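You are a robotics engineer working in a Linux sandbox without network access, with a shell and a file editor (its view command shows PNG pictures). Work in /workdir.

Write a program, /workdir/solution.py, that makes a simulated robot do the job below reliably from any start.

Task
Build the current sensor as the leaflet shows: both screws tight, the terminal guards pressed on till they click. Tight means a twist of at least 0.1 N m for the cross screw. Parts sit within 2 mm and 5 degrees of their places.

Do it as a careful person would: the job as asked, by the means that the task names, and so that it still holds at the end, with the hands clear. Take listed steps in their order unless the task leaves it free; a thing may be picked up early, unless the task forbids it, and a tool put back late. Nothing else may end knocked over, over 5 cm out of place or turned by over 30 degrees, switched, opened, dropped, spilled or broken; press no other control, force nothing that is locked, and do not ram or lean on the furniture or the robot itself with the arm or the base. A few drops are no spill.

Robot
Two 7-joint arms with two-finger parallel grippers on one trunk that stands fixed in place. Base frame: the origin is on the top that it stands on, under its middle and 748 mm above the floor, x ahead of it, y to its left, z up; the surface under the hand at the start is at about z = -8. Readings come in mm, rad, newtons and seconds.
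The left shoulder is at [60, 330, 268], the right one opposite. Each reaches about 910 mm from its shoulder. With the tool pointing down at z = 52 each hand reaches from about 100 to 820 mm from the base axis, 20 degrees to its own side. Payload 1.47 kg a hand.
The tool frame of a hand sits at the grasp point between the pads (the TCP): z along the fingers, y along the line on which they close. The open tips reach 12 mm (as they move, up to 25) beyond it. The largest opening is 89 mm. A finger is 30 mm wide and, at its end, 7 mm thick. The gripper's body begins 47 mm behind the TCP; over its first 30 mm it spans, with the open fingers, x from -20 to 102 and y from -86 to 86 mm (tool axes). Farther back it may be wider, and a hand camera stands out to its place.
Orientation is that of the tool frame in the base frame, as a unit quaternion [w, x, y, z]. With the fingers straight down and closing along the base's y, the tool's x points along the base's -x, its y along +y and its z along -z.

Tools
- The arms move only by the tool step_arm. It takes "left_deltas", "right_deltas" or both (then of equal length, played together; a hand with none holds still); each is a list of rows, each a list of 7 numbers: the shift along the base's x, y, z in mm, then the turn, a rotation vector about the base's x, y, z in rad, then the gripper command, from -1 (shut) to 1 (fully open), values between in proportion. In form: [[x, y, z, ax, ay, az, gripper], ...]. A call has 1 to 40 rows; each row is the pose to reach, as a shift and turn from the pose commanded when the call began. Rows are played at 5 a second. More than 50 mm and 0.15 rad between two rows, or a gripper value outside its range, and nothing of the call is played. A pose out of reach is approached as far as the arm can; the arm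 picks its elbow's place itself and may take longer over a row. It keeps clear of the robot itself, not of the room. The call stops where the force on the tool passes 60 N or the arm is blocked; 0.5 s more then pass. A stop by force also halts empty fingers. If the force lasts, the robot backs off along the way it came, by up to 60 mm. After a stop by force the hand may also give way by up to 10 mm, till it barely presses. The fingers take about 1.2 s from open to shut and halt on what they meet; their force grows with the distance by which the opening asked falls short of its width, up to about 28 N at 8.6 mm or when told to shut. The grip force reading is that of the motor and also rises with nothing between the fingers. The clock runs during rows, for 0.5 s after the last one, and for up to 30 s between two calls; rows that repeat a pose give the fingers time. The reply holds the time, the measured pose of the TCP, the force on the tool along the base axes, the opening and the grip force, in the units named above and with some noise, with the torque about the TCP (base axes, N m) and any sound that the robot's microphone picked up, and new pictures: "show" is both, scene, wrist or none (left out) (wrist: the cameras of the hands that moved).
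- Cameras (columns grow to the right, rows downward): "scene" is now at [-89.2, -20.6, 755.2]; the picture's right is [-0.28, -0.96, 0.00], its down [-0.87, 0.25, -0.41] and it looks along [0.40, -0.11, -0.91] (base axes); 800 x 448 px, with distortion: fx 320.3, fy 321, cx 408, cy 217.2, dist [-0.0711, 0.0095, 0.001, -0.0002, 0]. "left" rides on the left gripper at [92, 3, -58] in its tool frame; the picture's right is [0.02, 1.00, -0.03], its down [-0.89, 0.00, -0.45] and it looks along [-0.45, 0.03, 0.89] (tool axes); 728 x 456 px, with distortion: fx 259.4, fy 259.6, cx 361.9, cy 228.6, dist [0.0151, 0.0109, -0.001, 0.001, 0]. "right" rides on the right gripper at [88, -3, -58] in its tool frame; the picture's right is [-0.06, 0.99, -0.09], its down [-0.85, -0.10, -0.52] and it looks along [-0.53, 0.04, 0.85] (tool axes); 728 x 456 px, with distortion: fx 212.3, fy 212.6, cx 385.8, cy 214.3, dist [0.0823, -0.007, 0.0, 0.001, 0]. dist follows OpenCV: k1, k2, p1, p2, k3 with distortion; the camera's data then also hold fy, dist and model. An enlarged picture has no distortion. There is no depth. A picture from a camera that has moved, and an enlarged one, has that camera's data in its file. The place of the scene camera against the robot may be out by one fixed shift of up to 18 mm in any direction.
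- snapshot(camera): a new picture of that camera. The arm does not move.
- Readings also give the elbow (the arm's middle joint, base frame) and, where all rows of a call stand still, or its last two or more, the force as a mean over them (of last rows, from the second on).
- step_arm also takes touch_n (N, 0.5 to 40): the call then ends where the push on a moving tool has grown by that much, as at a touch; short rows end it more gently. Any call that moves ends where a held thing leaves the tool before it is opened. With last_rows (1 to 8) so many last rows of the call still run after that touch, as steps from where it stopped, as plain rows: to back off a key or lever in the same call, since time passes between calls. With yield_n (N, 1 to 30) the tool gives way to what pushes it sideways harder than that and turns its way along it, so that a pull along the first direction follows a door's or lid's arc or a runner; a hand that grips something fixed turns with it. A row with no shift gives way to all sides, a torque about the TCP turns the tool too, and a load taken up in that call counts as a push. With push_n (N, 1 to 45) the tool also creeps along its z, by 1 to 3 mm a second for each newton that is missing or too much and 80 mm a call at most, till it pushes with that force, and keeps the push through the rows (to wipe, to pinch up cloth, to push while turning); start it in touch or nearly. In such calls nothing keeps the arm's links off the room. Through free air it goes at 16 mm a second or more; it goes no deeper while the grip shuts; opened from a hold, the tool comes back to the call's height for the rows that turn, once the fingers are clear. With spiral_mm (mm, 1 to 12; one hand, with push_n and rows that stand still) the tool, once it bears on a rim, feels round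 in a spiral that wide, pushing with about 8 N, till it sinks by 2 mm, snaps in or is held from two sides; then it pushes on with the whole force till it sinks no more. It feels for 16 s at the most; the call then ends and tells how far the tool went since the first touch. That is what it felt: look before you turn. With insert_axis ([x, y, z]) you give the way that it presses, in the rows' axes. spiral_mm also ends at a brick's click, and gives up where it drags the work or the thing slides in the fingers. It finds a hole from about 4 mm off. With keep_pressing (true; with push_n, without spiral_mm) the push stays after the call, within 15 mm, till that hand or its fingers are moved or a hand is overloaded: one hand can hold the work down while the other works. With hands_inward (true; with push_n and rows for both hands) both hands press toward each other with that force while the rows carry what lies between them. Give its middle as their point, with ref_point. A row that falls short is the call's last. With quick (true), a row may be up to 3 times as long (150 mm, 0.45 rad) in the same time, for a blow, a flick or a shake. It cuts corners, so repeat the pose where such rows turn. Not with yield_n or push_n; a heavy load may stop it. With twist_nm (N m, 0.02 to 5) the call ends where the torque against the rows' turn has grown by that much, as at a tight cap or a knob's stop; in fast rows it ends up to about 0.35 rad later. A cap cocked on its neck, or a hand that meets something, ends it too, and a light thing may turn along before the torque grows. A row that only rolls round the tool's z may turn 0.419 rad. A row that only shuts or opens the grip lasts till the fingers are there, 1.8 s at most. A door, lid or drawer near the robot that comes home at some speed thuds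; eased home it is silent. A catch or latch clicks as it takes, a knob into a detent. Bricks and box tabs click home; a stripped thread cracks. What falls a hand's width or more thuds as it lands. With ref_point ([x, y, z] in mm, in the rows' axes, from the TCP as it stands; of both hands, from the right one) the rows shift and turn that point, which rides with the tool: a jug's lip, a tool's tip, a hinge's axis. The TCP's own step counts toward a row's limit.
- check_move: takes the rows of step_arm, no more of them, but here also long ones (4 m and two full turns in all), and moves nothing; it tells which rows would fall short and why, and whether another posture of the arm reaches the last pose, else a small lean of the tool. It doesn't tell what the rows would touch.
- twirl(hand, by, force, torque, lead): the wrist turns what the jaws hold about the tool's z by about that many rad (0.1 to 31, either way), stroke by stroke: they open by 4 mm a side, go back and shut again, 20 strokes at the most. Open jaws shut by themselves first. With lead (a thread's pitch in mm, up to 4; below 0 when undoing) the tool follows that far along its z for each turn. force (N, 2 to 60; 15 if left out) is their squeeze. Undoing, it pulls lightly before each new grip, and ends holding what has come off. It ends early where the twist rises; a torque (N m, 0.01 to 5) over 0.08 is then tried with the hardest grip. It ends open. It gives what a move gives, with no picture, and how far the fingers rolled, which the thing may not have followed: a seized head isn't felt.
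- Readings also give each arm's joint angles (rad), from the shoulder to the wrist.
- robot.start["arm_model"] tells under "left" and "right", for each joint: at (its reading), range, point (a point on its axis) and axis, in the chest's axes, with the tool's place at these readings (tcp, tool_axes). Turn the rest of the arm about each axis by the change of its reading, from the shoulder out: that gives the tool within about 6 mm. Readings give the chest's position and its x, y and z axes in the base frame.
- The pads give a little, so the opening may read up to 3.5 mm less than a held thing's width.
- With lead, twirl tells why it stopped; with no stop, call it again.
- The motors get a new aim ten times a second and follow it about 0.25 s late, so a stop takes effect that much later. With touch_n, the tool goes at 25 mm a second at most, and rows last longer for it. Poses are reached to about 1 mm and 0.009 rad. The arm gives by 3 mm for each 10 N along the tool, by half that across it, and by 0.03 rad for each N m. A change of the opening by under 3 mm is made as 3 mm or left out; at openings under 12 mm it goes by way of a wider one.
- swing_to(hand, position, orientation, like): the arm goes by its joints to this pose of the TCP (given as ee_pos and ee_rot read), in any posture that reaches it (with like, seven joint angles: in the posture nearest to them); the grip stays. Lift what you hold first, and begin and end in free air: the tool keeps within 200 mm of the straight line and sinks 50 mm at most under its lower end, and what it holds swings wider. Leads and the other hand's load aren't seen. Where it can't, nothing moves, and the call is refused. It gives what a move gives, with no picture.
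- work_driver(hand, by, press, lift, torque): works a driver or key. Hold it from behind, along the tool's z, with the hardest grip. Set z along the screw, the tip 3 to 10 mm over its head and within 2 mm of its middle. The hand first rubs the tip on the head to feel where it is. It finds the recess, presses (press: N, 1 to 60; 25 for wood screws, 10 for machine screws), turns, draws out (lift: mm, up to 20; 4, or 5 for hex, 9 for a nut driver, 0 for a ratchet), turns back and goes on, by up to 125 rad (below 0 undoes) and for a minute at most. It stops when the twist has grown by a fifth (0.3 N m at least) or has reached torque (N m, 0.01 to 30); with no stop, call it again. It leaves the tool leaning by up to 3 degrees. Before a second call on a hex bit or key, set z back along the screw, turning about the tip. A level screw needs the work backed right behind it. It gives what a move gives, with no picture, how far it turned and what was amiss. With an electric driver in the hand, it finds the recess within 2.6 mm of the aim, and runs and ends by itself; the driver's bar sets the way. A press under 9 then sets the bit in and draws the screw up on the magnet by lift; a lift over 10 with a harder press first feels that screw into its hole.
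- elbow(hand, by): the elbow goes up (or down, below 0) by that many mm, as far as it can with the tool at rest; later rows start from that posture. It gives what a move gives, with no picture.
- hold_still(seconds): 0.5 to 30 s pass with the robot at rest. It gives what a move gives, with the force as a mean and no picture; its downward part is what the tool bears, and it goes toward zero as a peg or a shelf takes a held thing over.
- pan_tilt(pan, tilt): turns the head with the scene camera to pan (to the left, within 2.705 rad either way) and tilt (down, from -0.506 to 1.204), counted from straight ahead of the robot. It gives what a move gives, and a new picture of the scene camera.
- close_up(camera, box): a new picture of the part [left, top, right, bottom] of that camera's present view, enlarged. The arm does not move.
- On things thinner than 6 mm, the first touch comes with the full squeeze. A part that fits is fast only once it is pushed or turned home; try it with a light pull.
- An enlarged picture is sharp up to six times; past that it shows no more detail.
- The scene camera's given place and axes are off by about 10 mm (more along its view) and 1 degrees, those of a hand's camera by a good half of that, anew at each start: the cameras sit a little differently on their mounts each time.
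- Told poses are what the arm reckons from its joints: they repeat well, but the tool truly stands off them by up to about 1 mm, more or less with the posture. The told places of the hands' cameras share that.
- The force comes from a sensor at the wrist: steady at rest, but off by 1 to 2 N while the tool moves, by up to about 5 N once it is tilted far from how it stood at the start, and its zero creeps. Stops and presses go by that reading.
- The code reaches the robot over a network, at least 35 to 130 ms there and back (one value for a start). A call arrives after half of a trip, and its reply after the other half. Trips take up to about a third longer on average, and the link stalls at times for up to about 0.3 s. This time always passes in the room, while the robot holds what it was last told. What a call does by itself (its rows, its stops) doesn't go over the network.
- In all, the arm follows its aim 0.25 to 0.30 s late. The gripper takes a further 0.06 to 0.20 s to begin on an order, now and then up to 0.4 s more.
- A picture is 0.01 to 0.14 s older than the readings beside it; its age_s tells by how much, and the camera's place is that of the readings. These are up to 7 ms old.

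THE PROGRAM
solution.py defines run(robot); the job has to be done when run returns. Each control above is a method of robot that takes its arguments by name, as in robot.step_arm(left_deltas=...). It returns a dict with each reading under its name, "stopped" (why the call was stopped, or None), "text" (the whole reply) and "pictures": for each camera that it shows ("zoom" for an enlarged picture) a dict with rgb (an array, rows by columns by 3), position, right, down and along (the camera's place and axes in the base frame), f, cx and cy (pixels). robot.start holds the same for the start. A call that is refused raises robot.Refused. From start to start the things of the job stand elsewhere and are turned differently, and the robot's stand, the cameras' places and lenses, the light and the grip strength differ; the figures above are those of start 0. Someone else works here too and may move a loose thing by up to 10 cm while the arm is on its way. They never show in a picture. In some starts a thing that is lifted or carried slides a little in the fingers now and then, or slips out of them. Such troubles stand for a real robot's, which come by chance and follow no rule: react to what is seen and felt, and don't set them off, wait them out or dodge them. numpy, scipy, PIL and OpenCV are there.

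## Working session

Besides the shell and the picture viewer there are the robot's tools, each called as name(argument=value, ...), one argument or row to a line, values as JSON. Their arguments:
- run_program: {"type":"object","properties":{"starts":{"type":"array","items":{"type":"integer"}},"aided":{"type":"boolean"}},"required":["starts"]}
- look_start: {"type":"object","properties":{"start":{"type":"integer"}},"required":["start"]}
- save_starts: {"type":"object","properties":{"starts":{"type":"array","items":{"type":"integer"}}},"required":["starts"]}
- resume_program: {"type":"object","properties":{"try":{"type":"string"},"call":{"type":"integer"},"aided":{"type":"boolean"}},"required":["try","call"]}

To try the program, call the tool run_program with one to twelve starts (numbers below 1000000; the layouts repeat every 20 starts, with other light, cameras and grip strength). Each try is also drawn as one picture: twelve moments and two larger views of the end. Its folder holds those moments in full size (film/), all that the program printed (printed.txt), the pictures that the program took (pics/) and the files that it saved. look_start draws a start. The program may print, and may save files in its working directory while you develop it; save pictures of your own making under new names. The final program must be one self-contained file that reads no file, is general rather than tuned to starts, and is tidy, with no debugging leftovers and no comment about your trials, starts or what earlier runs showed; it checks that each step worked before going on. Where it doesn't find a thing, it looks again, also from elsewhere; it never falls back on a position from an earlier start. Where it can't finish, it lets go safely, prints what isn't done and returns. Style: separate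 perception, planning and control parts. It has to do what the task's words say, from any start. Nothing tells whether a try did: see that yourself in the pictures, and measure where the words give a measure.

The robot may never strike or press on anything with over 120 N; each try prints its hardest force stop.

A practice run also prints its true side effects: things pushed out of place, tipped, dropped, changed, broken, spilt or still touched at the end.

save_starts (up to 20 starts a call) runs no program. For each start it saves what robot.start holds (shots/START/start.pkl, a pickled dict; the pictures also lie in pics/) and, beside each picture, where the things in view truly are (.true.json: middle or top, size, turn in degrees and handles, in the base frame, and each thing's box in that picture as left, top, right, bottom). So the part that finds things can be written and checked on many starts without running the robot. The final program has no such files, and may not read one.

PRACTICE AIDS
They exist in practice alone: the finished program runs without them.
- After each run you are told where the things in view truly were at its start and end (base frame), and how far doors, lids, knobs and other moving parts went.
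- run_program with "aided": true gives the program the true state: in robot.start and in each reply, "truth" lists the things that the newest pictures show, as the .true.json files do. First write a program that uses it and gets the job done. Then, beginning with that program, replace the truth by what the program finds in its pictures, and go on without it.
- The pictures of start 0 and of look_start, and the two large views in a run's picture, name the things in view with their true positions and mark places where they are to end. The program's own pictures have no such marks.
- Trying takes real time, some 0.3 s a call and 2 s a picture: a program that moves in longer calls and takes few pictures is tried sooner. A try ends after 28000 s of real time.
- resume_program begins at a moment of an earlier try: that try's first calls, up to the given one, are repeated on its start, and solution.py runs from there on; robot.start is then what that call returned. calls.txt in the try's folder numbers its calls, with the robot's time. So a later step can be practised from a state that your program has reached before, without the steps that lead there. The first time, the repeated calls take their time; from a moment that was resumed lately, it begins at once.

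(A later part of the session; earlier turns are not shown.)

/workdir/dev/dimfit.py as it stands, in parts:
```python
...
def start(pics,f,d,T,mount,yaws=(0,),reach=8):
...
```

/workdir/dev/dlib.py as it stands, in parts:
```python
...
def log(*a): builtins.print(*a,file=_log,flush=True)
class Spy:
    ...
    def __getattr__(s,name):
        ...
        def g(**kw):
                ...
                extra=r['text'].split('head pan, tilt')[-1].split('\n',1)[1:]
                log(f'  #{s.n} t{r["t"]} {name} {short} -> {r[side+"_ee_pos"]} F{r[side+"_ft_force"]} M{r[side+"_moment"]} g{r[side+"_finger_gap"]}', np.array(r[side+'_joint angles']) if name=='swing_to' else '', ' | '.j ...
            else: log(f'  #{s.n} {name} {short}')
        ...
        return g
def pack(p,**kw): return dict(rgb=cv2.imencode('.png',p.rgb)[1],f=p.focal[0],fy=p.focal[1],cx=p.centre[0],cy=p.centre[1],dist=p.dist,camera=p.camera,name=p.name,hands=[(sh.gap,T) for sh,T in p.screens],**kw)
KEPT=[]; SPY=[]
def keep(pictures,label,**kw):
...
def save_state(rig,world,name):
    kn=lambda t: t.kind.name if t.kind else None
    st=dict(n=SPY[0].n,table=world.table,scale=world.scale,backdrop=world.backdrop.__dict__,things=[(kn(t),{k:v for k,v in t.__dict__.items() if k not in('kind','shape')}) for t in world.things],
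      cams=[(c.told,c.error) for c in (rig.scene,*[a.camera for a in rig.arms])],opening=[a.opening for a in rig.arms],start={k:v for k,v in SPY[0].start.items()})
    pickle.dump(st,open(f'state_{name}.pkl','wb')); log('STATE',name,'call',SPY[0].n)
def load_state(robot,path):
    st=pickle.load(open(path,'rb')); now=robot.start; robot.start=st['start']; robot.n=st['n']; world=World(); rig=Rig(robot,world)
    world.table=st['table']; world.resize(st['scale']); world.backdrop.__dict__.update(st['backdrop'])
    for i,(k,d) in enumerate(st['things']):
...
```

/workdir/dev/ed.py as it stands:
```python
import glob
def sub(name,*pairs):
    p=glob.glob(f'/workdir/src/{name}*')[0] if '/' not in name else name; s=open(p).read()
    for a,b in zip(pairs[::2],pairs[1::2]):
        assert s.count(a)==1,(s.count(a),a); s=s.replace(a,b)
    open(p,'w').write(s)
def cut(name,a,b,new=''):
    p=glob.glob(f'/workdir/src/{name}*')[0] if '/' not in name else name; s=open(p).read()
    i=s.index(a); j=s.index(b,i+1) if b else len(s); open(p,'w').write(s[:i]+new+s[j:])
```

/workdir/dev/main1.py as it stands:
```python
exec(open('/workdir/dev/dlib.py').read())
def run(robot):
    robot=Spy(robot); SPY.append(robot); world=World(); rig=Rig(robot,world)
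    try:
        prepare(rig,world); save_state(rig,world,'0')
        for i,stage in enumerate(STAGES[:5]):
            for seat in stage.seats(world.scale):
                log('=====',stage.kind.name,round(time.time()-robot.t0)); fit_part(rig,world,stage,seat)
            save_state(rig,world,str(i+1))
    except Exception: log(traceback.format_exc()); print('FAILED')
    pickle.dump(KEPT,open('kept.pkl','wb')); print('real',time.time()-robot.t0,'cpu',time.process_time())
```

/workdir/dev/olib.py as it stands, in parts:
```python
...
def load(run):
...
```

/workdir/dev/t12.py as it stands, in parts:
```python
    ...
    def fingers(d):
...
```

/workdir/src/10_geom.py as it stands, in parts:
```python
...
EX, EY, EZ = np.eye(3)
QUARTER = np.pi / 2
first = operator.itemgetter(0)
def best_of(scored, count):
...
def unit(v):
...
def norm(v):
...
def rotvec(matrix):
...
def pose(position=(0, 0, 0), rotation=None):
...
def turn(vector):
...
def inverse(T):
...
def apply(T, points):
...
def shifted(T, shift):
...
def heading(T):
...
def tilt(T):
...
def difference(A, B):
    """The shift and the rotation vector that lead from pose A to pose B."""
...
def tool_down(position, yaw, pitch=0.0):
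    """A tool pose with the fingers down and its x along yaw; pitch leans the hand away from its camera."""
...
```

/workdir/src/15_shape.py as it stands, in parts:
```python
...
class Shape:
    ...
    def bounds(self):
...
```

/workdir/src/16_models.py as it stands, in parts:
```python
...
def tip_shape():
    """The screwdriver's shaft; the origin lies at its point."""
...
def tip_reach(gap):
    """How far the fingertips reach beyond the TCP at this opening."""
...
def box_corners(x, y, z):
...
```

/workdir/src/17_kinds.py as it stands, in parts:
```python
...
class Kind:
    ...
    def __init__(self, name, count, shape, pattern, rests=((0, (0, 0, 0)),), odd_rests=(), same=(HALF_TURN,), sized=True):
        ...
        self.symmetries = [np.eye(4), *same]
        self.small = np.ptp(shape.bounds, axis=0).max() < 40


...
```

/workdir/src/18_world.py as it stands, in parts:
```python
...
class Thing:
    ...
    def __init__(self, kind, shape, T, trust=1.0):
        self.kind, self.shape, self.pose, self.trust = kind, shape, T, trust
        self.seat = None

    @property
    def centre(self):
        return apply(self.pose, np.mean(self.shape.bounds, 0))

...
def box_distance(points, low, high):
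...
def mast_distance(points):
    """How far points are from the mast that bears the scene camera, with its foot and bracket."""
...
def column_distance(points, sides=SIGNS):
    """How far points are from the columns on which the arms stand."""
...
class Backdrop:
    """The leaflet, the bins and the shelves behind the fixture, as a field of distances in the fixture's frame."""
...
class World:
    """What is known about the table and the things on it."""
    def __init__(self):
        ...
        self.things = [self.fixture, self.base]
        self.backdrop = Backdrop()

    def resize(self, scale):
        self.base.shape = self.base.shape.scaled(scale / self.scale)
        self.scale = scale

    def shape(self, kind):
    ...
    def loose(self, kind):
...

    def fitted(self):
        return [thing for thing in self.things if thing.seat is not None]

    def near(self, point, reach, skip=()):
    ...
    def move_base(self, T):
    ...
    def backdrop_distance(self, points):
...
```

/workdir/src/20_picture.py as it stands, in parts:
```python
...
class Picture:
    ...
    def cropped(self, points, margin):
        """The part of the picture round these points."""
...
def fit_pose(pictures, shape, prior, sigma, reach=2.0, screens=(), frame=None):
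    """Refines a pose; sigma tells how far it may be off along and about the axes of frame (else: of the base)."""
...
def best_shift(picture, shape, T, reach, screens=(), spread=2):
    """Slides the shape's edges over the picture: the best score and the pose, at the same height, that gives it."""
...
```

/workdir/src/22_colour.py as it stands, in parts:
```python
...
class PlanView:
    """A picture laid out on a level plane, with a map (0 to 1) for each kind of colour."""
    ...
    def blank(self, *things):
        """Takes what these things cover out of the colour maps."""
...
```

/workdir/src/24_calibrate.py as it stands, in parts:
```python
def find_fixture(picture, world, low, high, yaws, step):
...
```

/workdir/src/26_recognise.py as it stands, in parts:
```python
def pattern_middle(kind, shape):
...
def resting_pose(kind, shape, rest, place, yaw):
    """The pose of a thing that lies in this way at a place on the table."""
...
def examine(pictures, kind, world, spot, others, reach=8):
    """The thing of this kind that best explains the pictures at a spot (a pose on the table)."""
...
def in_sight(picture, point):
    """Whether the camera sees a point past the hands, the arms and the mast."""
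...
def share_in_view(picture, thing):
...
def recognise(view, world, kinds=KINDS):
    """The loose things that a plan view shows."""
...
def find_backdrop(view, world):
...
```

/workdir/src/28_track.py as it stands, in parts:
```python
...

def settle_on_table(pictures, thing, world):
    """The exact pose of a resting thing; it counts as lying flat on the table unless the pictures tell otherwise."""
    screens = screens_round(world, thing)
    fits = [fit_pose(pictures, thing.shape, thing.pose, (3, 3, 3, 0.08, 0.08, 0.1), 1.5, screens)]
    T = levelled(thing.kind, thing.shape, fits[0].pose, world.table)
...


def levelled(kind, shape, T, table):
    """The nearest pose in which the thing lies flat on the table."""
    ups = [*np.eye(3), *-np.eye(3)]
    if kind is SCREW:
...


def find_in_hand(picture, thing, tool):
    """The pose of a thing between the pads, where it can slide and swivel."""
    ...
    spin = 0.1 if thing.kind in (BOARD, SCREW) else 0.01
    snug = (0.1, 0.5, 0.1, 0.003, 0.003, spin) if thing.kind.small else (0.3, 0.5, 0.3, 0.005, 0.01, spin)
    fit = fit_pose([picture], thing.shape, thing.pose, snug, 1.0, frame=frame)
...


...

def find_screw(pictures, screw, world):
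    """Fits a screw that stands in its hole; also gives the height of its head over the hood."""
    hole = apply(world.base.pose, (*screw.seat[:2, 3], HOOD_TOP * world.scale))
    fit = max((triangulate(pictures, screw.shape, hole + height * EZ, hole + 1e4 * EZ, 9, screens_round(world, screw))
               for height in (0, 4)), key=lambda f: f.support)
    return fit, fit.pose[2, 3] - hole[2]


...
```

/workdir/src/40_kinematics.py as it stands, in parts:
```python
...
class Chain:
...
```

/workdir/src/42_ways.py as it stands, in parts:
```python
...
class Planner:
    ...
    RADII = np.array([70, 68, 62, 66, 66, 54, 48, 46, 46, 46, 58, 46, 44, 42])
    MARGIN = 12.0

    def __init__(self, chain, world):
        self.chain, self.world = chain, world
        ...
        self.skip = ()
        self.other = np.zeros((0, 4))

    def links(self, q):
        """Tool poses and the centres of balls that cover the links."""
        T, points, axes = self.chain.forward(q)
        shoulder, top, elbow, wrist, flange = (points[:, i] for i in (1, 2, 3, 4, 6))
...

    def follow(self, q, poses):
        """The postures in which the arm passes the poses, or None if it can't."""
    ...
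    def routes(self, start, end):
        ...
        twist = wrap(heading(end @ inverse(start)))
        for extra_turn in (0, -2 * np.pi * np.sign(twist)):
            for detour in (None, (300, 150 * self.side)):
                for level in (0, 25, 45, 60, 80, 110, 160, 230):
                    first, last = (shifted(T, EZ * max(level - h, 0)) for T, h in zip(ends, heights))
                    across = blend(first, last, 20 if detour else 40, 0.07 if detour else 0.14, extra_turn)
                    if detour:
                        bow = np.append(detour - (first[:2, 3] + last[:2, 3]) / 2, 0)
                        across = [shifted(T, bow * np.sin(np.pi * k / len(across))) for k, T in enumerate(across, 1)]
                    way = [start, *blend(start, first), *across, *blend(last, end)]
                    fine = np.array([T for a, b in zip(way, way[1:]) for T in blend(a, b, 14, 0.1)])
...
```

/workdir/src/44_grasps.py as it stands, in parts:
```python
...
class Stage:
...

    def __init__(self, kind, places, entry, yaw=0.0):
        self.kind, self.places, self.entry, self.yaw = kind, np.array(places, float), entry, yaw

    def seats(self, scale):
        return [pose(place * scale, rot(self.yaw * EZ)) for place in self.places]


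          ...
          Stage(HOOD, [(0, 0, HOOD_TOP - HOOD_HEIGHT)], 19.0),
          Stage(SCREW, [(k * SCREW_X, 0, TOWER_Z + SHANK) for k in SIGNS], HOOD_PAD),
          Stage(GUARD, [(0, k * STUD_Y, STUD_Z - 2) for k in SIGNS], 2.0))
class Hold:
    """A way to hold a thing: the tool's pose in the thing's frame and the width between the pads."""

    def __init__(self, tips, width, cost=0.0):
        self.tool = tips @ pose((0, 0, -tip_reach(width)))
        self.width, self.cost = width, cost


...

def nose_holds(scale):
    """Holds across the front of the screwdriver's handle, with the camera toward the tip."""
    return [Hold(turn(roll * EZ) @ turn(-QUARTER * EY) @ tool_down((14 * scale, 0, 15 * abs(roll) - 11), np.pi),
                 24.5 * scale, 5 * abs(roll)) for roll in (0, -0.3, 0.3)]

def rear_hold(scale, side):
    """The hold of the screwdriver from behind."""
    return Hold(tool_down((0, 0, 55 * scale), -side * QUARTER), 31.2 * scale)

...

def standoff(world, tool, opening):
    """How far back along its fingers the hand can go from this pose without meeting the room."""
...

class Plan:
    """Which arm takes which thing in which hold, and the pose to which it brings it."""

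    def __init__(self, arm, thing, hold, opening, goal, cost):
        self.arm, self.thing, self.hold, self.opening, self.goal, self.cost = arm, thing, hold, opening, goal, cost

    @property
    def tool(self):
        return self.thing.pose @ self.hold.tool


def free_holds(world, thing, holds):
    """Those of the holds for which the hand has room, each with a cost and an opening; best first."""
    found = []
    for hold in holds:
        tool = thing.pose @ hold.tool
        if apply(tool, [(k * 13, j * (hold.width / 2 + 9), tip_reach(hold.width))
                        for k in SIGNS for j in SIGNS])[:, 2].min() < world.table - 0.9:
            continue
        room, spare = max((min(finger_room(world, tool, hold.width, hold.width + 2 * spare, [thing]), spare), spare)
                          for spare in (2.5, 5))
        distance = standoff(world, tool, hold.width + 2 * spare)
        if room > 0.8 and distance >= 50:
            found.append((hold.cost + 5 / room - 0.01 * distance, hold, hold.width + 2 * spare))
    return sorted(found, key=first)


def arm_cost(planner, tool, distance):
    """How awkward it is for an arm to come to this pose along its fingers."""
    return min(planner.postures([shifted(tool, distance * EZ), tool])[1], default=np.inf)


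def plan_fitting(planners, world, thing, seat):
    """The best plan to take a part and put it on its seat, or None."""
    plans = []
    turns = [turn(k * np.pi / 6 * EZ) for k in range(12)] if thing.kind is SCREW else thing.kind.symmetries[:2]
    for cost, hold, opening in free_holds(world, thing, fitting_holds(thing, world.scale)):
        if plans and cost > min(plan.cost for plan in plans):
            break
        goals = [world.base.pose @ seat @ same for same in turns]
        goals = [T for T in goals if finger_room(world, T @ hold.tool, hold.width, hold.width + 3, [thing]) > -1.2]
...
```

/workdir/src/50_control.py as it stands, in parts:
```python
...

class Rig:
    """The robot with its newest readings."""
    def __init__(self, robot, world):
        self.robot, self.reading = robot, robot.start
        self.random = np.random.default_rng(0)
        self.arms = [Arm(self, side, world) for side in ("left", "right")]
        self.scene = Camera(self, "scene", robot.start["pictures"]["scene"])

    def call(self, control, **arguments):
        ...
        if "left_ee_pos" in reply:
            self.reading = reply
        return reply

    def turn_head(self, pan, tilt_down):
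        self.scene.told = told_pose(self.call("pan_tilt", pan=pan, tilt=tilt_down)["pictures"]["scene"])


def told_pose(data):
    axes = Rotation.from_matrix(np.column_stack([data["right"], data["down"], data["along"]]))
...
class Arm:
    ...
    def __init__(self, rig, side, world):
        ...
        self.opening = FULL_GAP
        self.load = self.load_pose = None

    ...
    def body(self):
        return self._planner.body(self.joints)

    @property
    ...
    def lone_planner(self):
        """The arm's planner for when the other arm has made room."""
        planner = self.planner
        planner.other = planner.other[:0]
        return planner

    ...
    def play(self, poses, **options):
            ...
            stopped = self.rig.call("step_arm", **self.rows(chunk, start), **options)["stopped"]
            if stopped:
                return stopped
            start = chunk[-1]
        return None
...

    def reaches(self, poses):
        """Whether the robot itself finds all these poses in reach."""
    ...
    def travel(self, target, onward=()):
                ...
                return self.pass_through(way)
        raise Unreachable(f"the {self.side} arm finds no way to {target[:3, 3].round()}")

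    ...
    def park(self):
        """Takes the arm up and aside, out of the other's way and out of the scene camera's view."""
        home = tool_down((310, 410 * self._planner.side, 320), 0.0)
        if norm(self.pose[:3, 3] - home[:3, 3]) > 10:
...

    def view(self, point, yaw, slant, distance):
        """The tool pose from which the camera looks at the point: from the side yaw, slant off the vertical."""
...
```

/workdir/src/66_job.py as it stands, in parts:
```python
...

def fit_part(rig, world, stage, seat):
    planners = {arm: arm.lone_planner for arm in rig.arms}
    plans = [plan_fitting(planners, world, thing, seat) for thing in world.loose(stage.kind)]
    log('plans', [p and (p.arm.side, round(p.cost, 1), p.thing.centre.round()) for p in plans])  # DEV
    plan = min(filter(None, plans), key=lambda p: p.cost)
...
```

```bash
cd /workdir && grep -B16 -A2 'push_n' runs/026*/log.txt | grep '#.*->' | sed 's/  */ /g;s/_deltas//' | cut -c1-190; S=0.98 RAW=1 python3 dev/show.py 026 x,held 2,3,4,5
```

```text
 #444 t440.6 step_arm left=1x[ 0. -0. -1. -0. 0. 0. -1.] touch_n=5.0 -> [276.1, 63.8, 62.6] F[-0.4, 0.7, 2.2] M[-0.09, -0.06, 0.01] g12.0 
 #445 t441.8 step_arm left=2x[ 0. 0. 0. 0. 0. 0. -0.6] -> [275.7, 63.4, 63.2] F[-1.3, -0.5, 2.4] M[-0.1, -0.01, -0.01] g18.0 
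 #446 t443.4 step_arm left=5x[ 0. 0. 61. 0. 0. 0. -0.6] -> [275.9, 64.9, 123.4] F[0.0, 0.0, -0.5] M[-0.02, 0.0, 0.0] g18.0 
 #447 t444.2 step_arm left=1x[ 0. 0. 0. 0. 0. 0. -0.6] -> [275.8, 64.6, 123.4] F[0.0, 0.1, -0.5] M[-0.04, 0.0, 0.0] g18.0 
 #451 t446.2 step_arm left=2x[ 0. 0. 0. 0. 0. 0. -1.] -> [275.8, 64.6, 123.3] F[-0.1, 0.1, -0.6] M[-0.03, -0.02, 0.0] g0.0 
 #452 t447.2 step_arm left=2x[ 2. -1. -51. 0. 0. 0. -1.] -> [278.1, 63.8, 72.3] F[0.0, -0.2, -0.2] M[0.02, 0.0, 0.0] g0.0 
 #453 t448.6 step_arm left=1x[ 0. 0. -15. 0. 0. 0. -1.] touch_n=3 -> [278.7, 62.8, 61.8] F[0.2, 0.0, 0.9] M[0.01, 0.01, 0.0] g0.0 stopped in row 1 (left hand): TOUCH
 #455 t452.4 step_arm left=15x[ 0. 0. 0. 0. 0. 0. -1.] push_n=45 -> [280.6, 59.5, 59.8] F[-11.3, 9.7, 46.0] M[0.59, 0.24, -0.01] g0.0 heard: snap heard=snap
6 
```

View /workdir/pics/m.png

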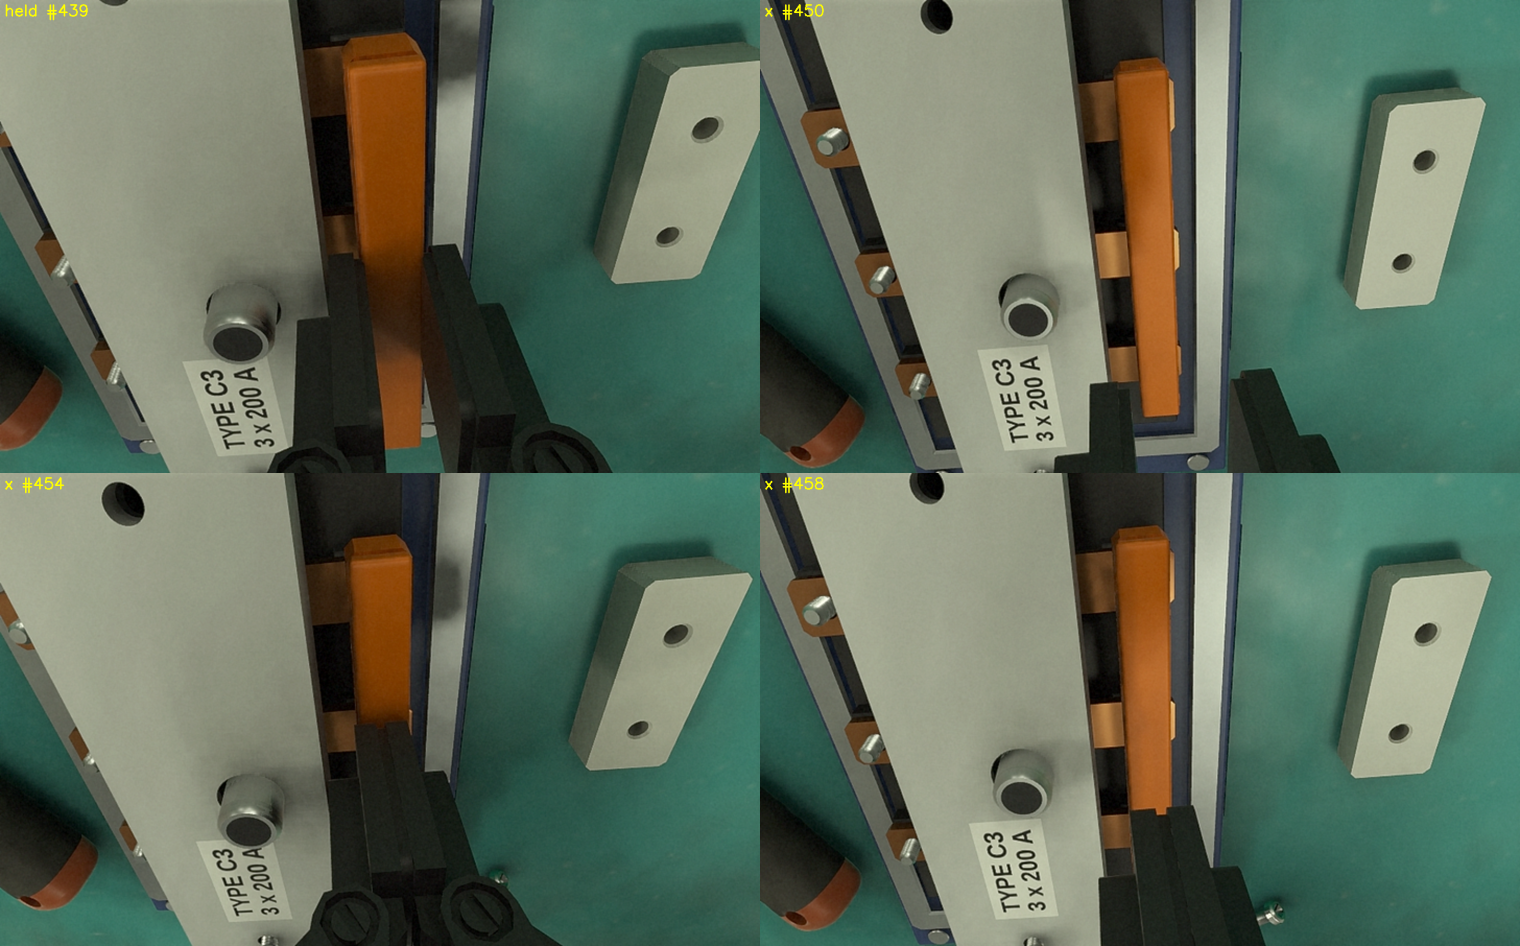

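```bash
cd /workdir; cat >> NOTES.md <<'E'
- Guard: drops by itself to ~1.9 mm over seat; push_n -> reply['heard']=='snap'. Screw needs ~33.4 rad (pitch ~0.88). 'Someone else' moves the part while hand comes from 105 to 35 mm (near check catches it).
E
cd dev && python3 - <<'E'
from ed import *
# ---- world
sub('18','''        self.seat = None

    @property
    def centre''','''        self.seat = None
        self.tight = False

    @property
    def centre''','''        self.backdrop = Backdrop()

    def resize''','''        self.backdrop = Backdrop()
        self.base_home = self.driver_home = None
        self.surveyed = False
        self.empty_spots = []

    def resize''','''    def fitted(self):
        return [thing for thing in self.things if thing.seat is not None]
''','''    def fitted(self, kind=None):
        return [thing for thing in self.things if thing.seat is not None and kind in (None, thing.kind)]

    def forget(self, thing):
        self.things.remove(thing)
        self.surveyed = False

    def take_note(self, found):
        """Adds things that were found; of each kind the likeliest stay."""
        found = [t for t in found if all(t.kind is not kind or norm((t.centre - spot)[:2]) > 12
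                                         for kind, spot in self.empty_spots)]
        for kind in KINDS:
            known = [t for t in self.loose(kind) if all(norm(t.centre - f.centre) > 14 for f in found if f.kind is kind)]
            ranked = sorted(known + [t for t in found if t.kind is kind], key=lambda t: -t.trust)
            self.things = [t for t in self.things if t not in self.loose(kind)]
            self.things += ranked[:kind.count - len(self.fitted(kind))]

    def on_fixture(self, point):
        return (np.abs(apply(inverse(self.fixture.pose), point)) < self.fixture.shape.bounds[1])[:2].all()
''')
sub('17','''        self.small = np''','''        self.rest = turn(rests[0][1])
        self.small = np''')
# ---- ways
sub('42','''    MARGIN = 12.0
''','''    MARGIN = 12.0
    PARKED = np.array([1.3, -0.9, -1.1, 2.3, -0.7, 1.5, 0.6])
''','''        self.other = np.zeros((0, 4))
''','''        self.other = np.zeros((0, 4))
        self.home = tool_down((310, 410 * self.side, 320), 0.0)
        self.home_posture = chain.solve(self.home, self.PARKED)[0][0]
        self.setbacks = []
''','''    def follow(self''','''    def effort(self, tool, distance):
        """How awkward it is to come down to this pose; poses at which the arm had trouble count for more."""
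        gaps = [difference(tool, T) for T in self.setbacks]
        troubles = sum(1 + 2 * (norm(spin) < 0.3) for shift, spin in gaps if norm(shift) < 25)
        if troubles >= 9:
            return np.inf
        return min(self.postures([shifted(tool, distance * EZ), tool])[1], default=np.inf) + 1.5 * troubles

    def follow(self''','''        for extra_turn in (0, -2''','''        levels = (0, 25, 45, 60, 80, 110, 160, 230)[2 * (norm(end[:2, 3] - start[:2, 3]) > 90):]
        for extra_turn in (0, -2''','for level in (0, 25, 45, 60, 80, 110, 160, 230):','for level in levels:',
'''first, last = (shifted''','''up, over = (shifted''','blend(first, last, 20','blend(up, over, 20','(first[:2, 3] + last[:2, 3])','(up[:2, 3] + over[:2, 3])','*blend(start, first), *across, *blend(last, end)','*blend(start, up), *across, *blend(over, end)')
# ---- grasps
sub('44','''    """A way to hold a thing: the tool's pose in the thing's frame and the width between the pads."""

    def __init__(self, tips, width, cost=0.0):
        self.tool = tips @ pose((0, 0, -tip_reach(width)))
        self.width, self.cost = width, cost
''','''    """A way to hold a thing: the fingertips' pose in its frame, its width there, and how it can be laid down."""

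    def __init__(self, tips, width, cost=0.0, rest=None):
        self.tool = tips @ pose((0, 0, -tip_reach(width)))
        self.width, self.cost, self.rest = width, cost, rest
''','31.2 * scale','28.4 * scale','24.5 * scale, 5','26 * scale, 5','15 * abs(roll) - 11','15 * abs(roll) - 10',
'''def nose_holds(''','''def finger_ends(width, spare):
    """Points round the ends of the fingers, from the middle between the tips."""
    arc = [(k * (12 + 4 * np.sin(a)), 4 * np.cos(a) - 4) for k in SIGNS for a in np.linspace(0, QUARTER, 4)]
    return np.array([(x, k * (width / 2 + spare + 7), z) for x, z in arc for k in SIGNS])


def rough_holds(thing, table):
    """Holds by any two faces, to lay a thing down elsewhere and, if it has tumbled, more nearly upright."""
    size, middle, up = np.ptp(thing.shape.bounds, axis=0), thing.shape.bounds.mean(0), thing.pose[2, :3]
    corners, wanted, holds = np.vstack(thing.shape.corners), thing.kind.rest[2, :3], []
    if thing.kind is SCREW:
        middle = HEAD_HEIGHT / 2 * EZ
    for across in (EY, -EY) if thing.kind is SCREW else AXES:
        width, down = abs(size @ across), unit(across * (across @ up) - up)
        if abs(across @ up) > 0.72 or width > 60:
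            continue
        tops = [v for v in (wanted, *AXES) if abs(v @ across) < 0.1 and v @ down < 0.4]
        top = max(tops, key=lambda v, down=down: v @ wanted - 0.1 * v @ down)
        rest = pose(rotation=np.array([np.cross(across, top), across, top]))
        along = np.cross(across, down)
        length = np.abs(along) @ size
        for slide, pitch in itertools.product(np.linspace(-1, 1, 7 if length > 50 else 3), (0, -0.5, 0.5, 1.05)):
            tips = pose(middle + along * slide * (length / 2 + 2), np.column_stack([along, across, down]) @ rot(pitch * EY))
            ends = apply(tips, finger_ends(width, 5))
            floors = (up, table - thing.pose[2, 3]), (top, (corners @ top).min())
            depth = min(((ends @ v).min() - floor - 0.6) / max(-tips[:3, 2] @ v, 0.1) for v, floor in floors)
            if depth > -4 and -0.6 < np.arctan2(tips[:3, 0] @ top, -tips[:3, 2] @ top) < 1.15:
                cost = 1.5 * abs(slide) + abs(pitch) + 4 * (1 - top @ wanted)
                holds.append(Hold(tips @ pose((0, 0, min(depth, 7))), width, cost, rest))
    return holds


def nose_holds(''')
sub('10','QUARTER = np.pi / 2','AXES = (EX, EY, EZ, -EX, -EY, -EZ)\nQUARTER = np.pi / 2')
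sub('28','ups = [*np.eye(3), *-np.eye(3)]','ups = AXES','snug = (0.1, 0.5, 0.1, 0.003, 0.003, spin) if thing.kind.small else (0.3, 0.5, 0.3,','snug = (0.1, 0.2, 0.1, 0.003, 0.003, spin) if thing.kind.small else (0.3, 0.3, 0.3,')
cut('44','class Plan:',None,'''class Plan:
    """Which arm takes which thing in which hold, and the seat to which it brings it."""

    def __init__(self, arm, thing, hold, opening, cost, seat=None):
        self.arm, self.thing, self.hold, self.opening, self.cost, self.seat = arm, thing, hold, opening, cost, seat

    @property
    def tool(self):
        return self.thing.pose @ self.hold.tool


def cheapest(plans):
    return min((plan for plan in plans if plan and plan.cost < np.inf), key=lambda plan: plan.cost, default=None)


def burdens(world, thing):
    """The loose things that lie on this one."""
    def lies_on(other):
        points = apply(inverse(thing.pose) @ other.pose, other.shape.points)
        over = points[box_distance(points[:, :2], *thing.shape.bounds[:, :2]) < -2]
        return len(over) > 8 and over[:, 2].mean() > thing.shape.corners[0][:, 2].max() + 1

    return [t for t in world.near(thing.centre, thing.radius, [thing]) if t.kind in (BAR, GUARD, BOARD, HOOD)
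            and t.seat is None and t.pose[2, 3] > world.table + 0.8 and lies_on(t)]


def free_holds(world, thing, holds):
    """Those of the holds for which the hand has room, each with a cost and an opening; best first."""
    found = []
    for hold in holds:
        tool = thing.pose @ hold.tool
        if apply(tool, finger_ends(hold.width, 2) + tip_reach(hold.width) * EZ)[:, 2].min() < world.table - 0.9:
            continue
        room, spare = max((min(finger_room(world, tool, hold.width, hold.width + 2 * spare, [thing]), spare), spare)
                          for spare in (2.5, 5) if hold.width + 2 * spare > 12)
        distance = standoff(world, tool, hold.width + 2 * spare, thing) if room > 0.8 else 0
        if distance >= 50:
            found.append((hold.cost + 5 / room + 0.01 * (130 - distance), hold, hold.width + 2 * spare))
    return sorted(found, key=first)


def plan_fitting(planners, world, thing, seat):
    """The best plan to take a part and put it on its seat, or None."""
    plans = []
    turns = [turn(k * np.pi / 6 * EZ) for k in range(12)] if thing.kind is SCREW else thing.kind.symmetries[:2]
    for cost, hold, opening in free_holds(world, thing, fitting_holds(thing, world.scale)):
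        if plans and cost > min(plan.cost for plan in plans):
            break
        tools = [(seat @ same, world.base.pose @ seat @ same @ hold.tool) for same in turns]
        tools = [(T, tool) for T, tool in tools if finger_room(world, tool, hold.width, hold.width + 3, [thing]) > -1.2]
        for arm, planner in planners.items():
            taking = cost + planner.effort(thing.pose @ hold.tool, 80)
            plans += [Plan(arm, thing, hold, opening, taking + planner.effort(tool, 50), T)
                      for T, tool in tools if taking < np.inf]
    return cheapest(plans)


def plan_taking(planners, world, thing):
    """The best plan to just pick a thing up, or None."""
    plans = []
    holds = nose_holds(world.scale) if thing.kind is DRIVER else rough_holds(thing, world.table)
    for cost, hold, opening in free_holds(world, thing, holds):
        if plans and cost > min(plan.cost for plan in plans):
            break
        plans += [Plan(arm, thing, hold, opening, cost + planner.effort(thing.pose @ hold.tool, 50))
                  for arm, planner in planners.items()]
    return cheapest(plans)


def plan_laying_down(planner, world, thing, hold):
    """A pose on a free patch of the table in which the arm can lay the thing down."""
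    spots = np.array(box_corners(np.arange(180, 541, 20), np.arange(-420, 421, 20), [world.table + 5]), float)
    others = [box_distance(apply(inverse(t.pose), spots), *t.shape.bounds) for t in world.things if t is not thing]
    tall = np.min([mast_distance(spots), column_distance(spots), world.backdrop_distance(spots)], 0)
    room = np.min([tall - 50, *others], 0) - thing.radius
    costs = np.linalg.norm(spots - thing.centre, axis=1) / 300 + np.abs(spots[:, 0] - 340) / 150 + np.maximum(35 - room, 0) / 4
    rest = thing.kind.rest if hold.rest is None else hold.rest
    for spot in spots[np.argsort(costs)[:40:4]]:
        poses = [resting_pose(thing.kind, thing.shape, (0, rotvec(rest)), spot - 5 * EZ, k * np.pi / 4) for k in range(8)]
        effort, T = min(((planner.effort(T @ hold.tool, 60), T) for T in poses
                         if standoff(world, T @ hold.tool, hold.width + 10, thing) >= 50), key=first, default=(np.inf, None))
        if effort < np.inf:
            return T
    return None


def easiest(planners, tools):
    """Of the arms and the tool poses, the pair that is least awkward."""
    return min(itertools.product(planners, tools), key=lambda pair: planners[pair[0]].effort(pair[1], 40))
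''')
cut('44','def standoff','class Plan:','''def standoff(world, tool, opening, thing):
    """How far back along its fingers the hand can go from this pose without meeting the room."""
    distances, hand = np.arange(0, 131, 10), hand_points(round(opening), 17.0)
    points = carried([backed(tool, d) for d in distances], hand)
    free = np.min([mast_distance(points), column_distance(points), world.backdrop_distance(points)], (0, 2)) > 6
    if not free[0] or world.distance(points[0, hand[:, 2] < -25], [thing]).min() < 2:
        return 0
    return distances[np.append(free, False).argmin() - 1]


''')
# ---- control
sub('50','''class Rig:''','''class Lost(Trouble):
    """A thing is not where it was thought to be."""

    def __init__(self, thing, how):
        super().__init__(f"the {thing.kind.name} {how}")
        self.thing = thing


class Rig:''','''        self.random = np.random.default_rng(0)
''','''        self.random = np.random.default_rng(0)
        self.heard = ""
''','''            self.reading = reply
        return reply
''','''            self.reading = reply
        self.heard += str(reply.get("heard", ""))
        return reply

    @property
    def planners(self):
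        return {arm: arm.lone_planner for arm in self.arms}
''','self.load = self.load_pose = None','self.load = self.load_pose = self.hold = None','''        return self._planner.body(self.joints)
''','''        """The arm and its load as balls."""
        balls = self._planner.body(self.joints)
        if self.load:
            centres = apply(self.pose @ self.load_pose, np.linspace(*self.load.shape.bounds, 6))
            balls = np.vstack([balls, np.column_stack([centres, np.full(6, 30)])])
        return balls
''','''        """The arm's planner for when the other arm has made room."""
        planner = self.planner
        planner.other = planner.other[:0]
''','''        """The arm's planner for when the other arm is parked."""
        planner, other = self.planner, self.other._planner
        planner.other = other.body(other.home_posture) + (0, 0, 0, 15)
''','''            if stopped:
                return stopped
''','''            if self.load and self.gap < 1.5:
                thing, self.load = self.load, None
                raise Lost(thing, "has slipped out of the fingers")
            if stopped:
                return stopped
''','''        raise Unreachable(f"the {self.side} arm finds no way''','''        planner.setbacks.append([target, *onward][-1])
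        raise Unreachable(f"the {self.side} arm finds no way''','''    def reaches(self''','''    def release(self, spare):
        """Lets go of the load, with the fingers that much wider."""
        thing, self.load = self.load, None
        thing.pose = self.pose @ self.load_pose
        self.grip(max(self.hold.width + spare, 13))

    def reaches(self''')
cut('50','''        home = tool_down((310''','''    def view(self''','''        home = self._planner.home
        if norm(self.pose[:3, 3] - home[:3, 3]) > 10:
            try:
                self.swing_above(home, self._planner.home_posture)
            except Unreachable:
                self.travel(home)

''')
sub('42','''        if troubles >= 9:
''','''        if troubles >= 9 or self.from_other(carried(shifted(tool, distance * EZ), self.hand)).min() < 0:
''')
E
cat > /workdir/src/64_handle.py <<'E'
# ----------------------------------------------------------------------------------------------
# The job: finding, taking and laying down
# ----------------------------------------------------------------------------------------------

def survey(rig, world):
    """Finds the loose things with the scene camera; those that it can't see stay as they were."""
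    for arm in sorted(rig.arms, key=lambda a: -a.pose[2, 3]):
        arm.park()
    grid = np.array(box_corners(np.arange(-60, 700, 20), np.arange(-640, 641, 20), [0]))
    view = PlanView(rig.scene.mosaic(grid, 4.5), (-80, -660), (700, 660), world.table + 7, 2.0)
    keep([view.picture], 'survey')  # DEV
    world.backdrop = find_backdrop(view, world)
    found = recognise(view, world, [kind for kind in KINDS if len(world.fitted(kind)) < kind.count])
    world.things = [t for t in world.things if t.kind is None or t.seat is not None or not in_sight(view.picture, t.centre)]
    world.take_note(found)
    world.surveyed = True
    log('survey', *[f'\n   {t.kind.name} {t.trust:.2f} {t.centre.round()} {np.degrees(tilt(t.pose)):.0f}' for t in world.things[2:] if t.seat is None])  # DEV


def search(rig, world, kind):
    """Looks for a thing with the hands' cameras, from one place after the other."""
    for (x, y), arm in itertools.product(((150, 480), (120, 120), (450, 450), (420, 130)), rig.arms):
        middle = np.array([x, y * arm.planner.side, world.table])
        try:
            arm.other.park()
            arm.grip(FULL_GAP)
            arm.travel(arm.view(middle, 0.0, 0.4 if x < 300 else 0.0, 360))
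        except Unreachable:
            continue
        arm.rest(1)
        grid = middle + box_corners(*[np.arange(-180, 181, 20)] * 2, [0])
        view = PlanView(arm.camera.mosaic(grid, 4.0), middle[:2] - 200, middle[:2] + 200, world.table + 7, 2.0)
        keep([view.picture], 'search')  # DEV
        view.blank(*[t for t in world.things if t.trust > SURE])
        found = recognise(view, world, [kind])
        log('search', middle, [(t.centre.round(), round(t.trust, 2)) for t in found])  # DEV
        world.take_note([t for t in found if t.trust > 0.45])
        if world.loose(kind):
            return


def locate(rig, world, kind):
    """The loose things of a kind; if none is known, they are looked for."""
    if not world.surveyed:
        survey(rig, world)
    if not world.loose(kind):
        search(rig, world, kind)
    if not world.loose(kind):
        world.surveyed, world.empty_spots = False, []
        raise Trouble(f"no {kind.name} is to be seen")
    return world.loose(kind)


def look_closely(arm, thing, world):
    """Measures a resting thing and its neighbours with the hand's camera."""
    arm.rest(1)
    near = arm.camera.close_up(apply(thing.pose, thing.shape.box), 18)
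    keep([near], 'look')  # DEV
    neighbours = world.near(thing.centre, thing.radius + 45, [thing, world.fixture, world.base, *world.fitted()])
    wide = arm.camera.close_up(apply(thing.pose, thing.shape.box), 55) if neighbours else None
    for other in neighbours:
        if share_in_view(wide, other) > 0.4:
            fit = find_again(wide, other, world, 7)
            log('neighbour', other.kind.name, fit.support, difference(other.pose, fit.pose)[0])  # DEV
            other.pose = fit.pose if fit.support > 0.45 else other.pose
    if world.on_fixture(thing.centre):
        fit = find_askew(near, thing, world)
    else:
        spot = pose(apply(thing.pose, pattern_middle(thing.kind, thing.shape)), rot(heading(thing.pose) * EZ))
        seen = examine([near], thing.kind, world, spot, [t for t in world.things if t is not thing], 13)
        fit = settle_on_table([near], seen, world, thing)
    log('look', thing.kind.name, round(fit.support, 2), fit.pose[:3, 3], difference(thing.pose, fit.pose)[0], round(np.degrees(tilt(fit.pose))))  # DEV
    KEPT[-1].update(fit=fit.pose, kind=thing.kind.name)  # DEV
    if fit.support < 0.45:
        world.empty_spots.append((thing.kind, thing.centre))
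        raise Lost(thing, "is not where it seemed to be")
    thing.pose, thing.trust = fit.pose, fit.support
    return near


def creep(arm, target, heights, direction=EZ, touch=5.0):
    """Nears the target in stages, making up for the arm's lag at each; tells whether it met something."""
    return any(arm.move(shifted(target, height * direction), touch_n=touch) for height in heights)


def take(plan, world, planning):
    """Picks a thing up; gives the plan as it stands after a close look, or None if there is none then."""
    arm, thing = plan.arm, plan.thing
    arm.other.park()
    arm.grip(plan.opening)
    arm.travel(backed(plan.tool, min(standoff(world, plan.tool, plan.opening, thing), 50 + thing.radius)), [plan.tool])
    pictures = [look_closely(arm, thing, world)]
    plan = None if burdens(world, thing) else planning({arm: arm.planner}, world, thing)
    if plan is None:
        return None
    arm.grip(plan.opening)
    arm.travel(backed(plan.tool, 35), [plan.tool])
    arm.rest(1)
    pictures.append(arm.camera.close_up(apply(thing.pose, thing.shape.box), 6))
    check = fit_pose(pictures[1:], *thing.screen, (1, 1, 1, 0.01, 0.01, 0.02), 1.5, screens_round(world, thing))
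    keep(pictures[1:], 'near', fit=check.pose, kind=thing.kind.name)  # DEV
    log('check', round(check.support, 2), difference(thing.pose, check.pose)[0])  # DEV
    if check.support < 0.4:
        raise Lost(thing, "has been moved")
    thing.pose = settle_on_table(pictures, thing, world, thing).pose
    grasp(plan)
    arm.move(backed(arm.pose, 30), 10)
    return plan


def grasp(plan):
    """Brings the open fingers round the thing and shuts them."""
    arm, thing = plan.arm, plan.thing
    creep(arm, plan.tool, (16, 6, 2, 0), -plan.tool[:3, 2])
    log('at grasp', difference(arm.pose, plan.tool)[0])  # DEV
    if norm(difference(arm.pose, plan.tool)[0]) < 2.5:
        arm.grip(0)
    if not -3.5 < arm.gap - plan.hold.width < 2.5:
        arm.planner.setbacks.append(plan.tool)
        arm.grip(plan.opening)
        arm.move(backed(arm.pose, 40))
        raise Lost(thing, "did not come between the fingers")
    arm.load, arm.hold, arm.load_pose = thing, plan.hold, squeezed(inverse(arm.pose) @ thing.pose, plan.hold)


def squeezed(T, hold):
    """The pose in the tool frame that a thing takes when the pads have centred it and turned it square."""
    grip = T @ hold.tool
    square = rot(np.cross(grip[:3, 1], EY)) @ grip[:3, :3]
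    return pose(grip[:3, 3] * (1, 0, 1), square) @ inverse(hold.tool)


def measure_load(arm):
    """Finds how the load sits between the fingers now; gives the share of its edges that the picture confirms."""
    arm.rest(1)
    thing = arm.load
    thing.pose = arm.pose @ arm.load_pose
    picture = arm.camera.close_up(apply(thing.pose, thing.shape.box), 8)
    fit = find_in_hand(picture, thing, arm.pose)
    keep([picture], 'held', tool=arm.pose, prior=thing.pose, fit=fit.pose, kind=thing.kind.name)  # DEV
    log('held', round(fit.support, 2), difference(arm.load_pose, inverse(arm.pose) @ fit.pose)[0], (1e3 * difference(arm.load_pose, inverse(arm.pose) @ fit.pose)[1]).round(), 'at', (inverse(arm.pose) @ fit.pose)[:3, 3])  # DEV
    thing.pose, arm.load_pose = fit.pose, inverse(arm.pose) @ fit.pose
    return fit.support


def lay_down(arm, world, place=None):
    """Lays the load on the table, at the given pose or on a free patch."""
    arm.other.park()
    arm.load.pose = arm.pose @ arm.load_pose
    place = plan_laying_down(arm.planner, world, arm.load, arm.hold) if place is None else place
    if place is None:
        raise Unreachable(f"there is no place for the {arm.load.kind.name}")
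    tool = place @ arm.hold.tool
    arm.travel(shifted(tool, 30 * EZ), [tool])
    creep(arm, tool, (8, -4), touch=3.0)
    log('laid down', arm.load.kind.name, place[:3, 3], difference(arm.pose, tool)[0])  # DEV
    arm.release(10)
    arm.move(backed(arm.pose, 45), 15)


def make_way(rig, world, things):
    """Lays one of the things, or a part that lies on or next to it, on a free patch of the table."""
    movable = [t for stage in STAGES for t in world.loose(stage.kind)]
    on_top = [t for thing in things for t in burdens(world, thing)]
    nearby = [t for thing in things for t in sorted(world.near(thing.centre, thing.radius + 15, things),
                                                    key=lambda t, thing=thing: norm(t.centre - thing.centre) - t.radius)]
    for thing in on_top + things + nearby:
        plan = plan_taking(rig.planners, world, thing) if thing in movable and not burdens(world, thing) else None
        log('make way', thing.kind and thing.kind.name, thing.centre, plan and plan.cost)  # DEV
        if plan:
            if take(plan, world, plan_taking):
                lay_down(plan.arm, world)
            return
    world.empty_spots.append((things[0].kind, things[0].centre))
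    raise Lost(things[0], "lies where no hand gets at it")


def fetch(rig, world, kind, planning):
    """Takes a thing of this kind in hand; gives the plan that was followed."""
    for _ in range(8):
        things = locate(rig, world, kind)
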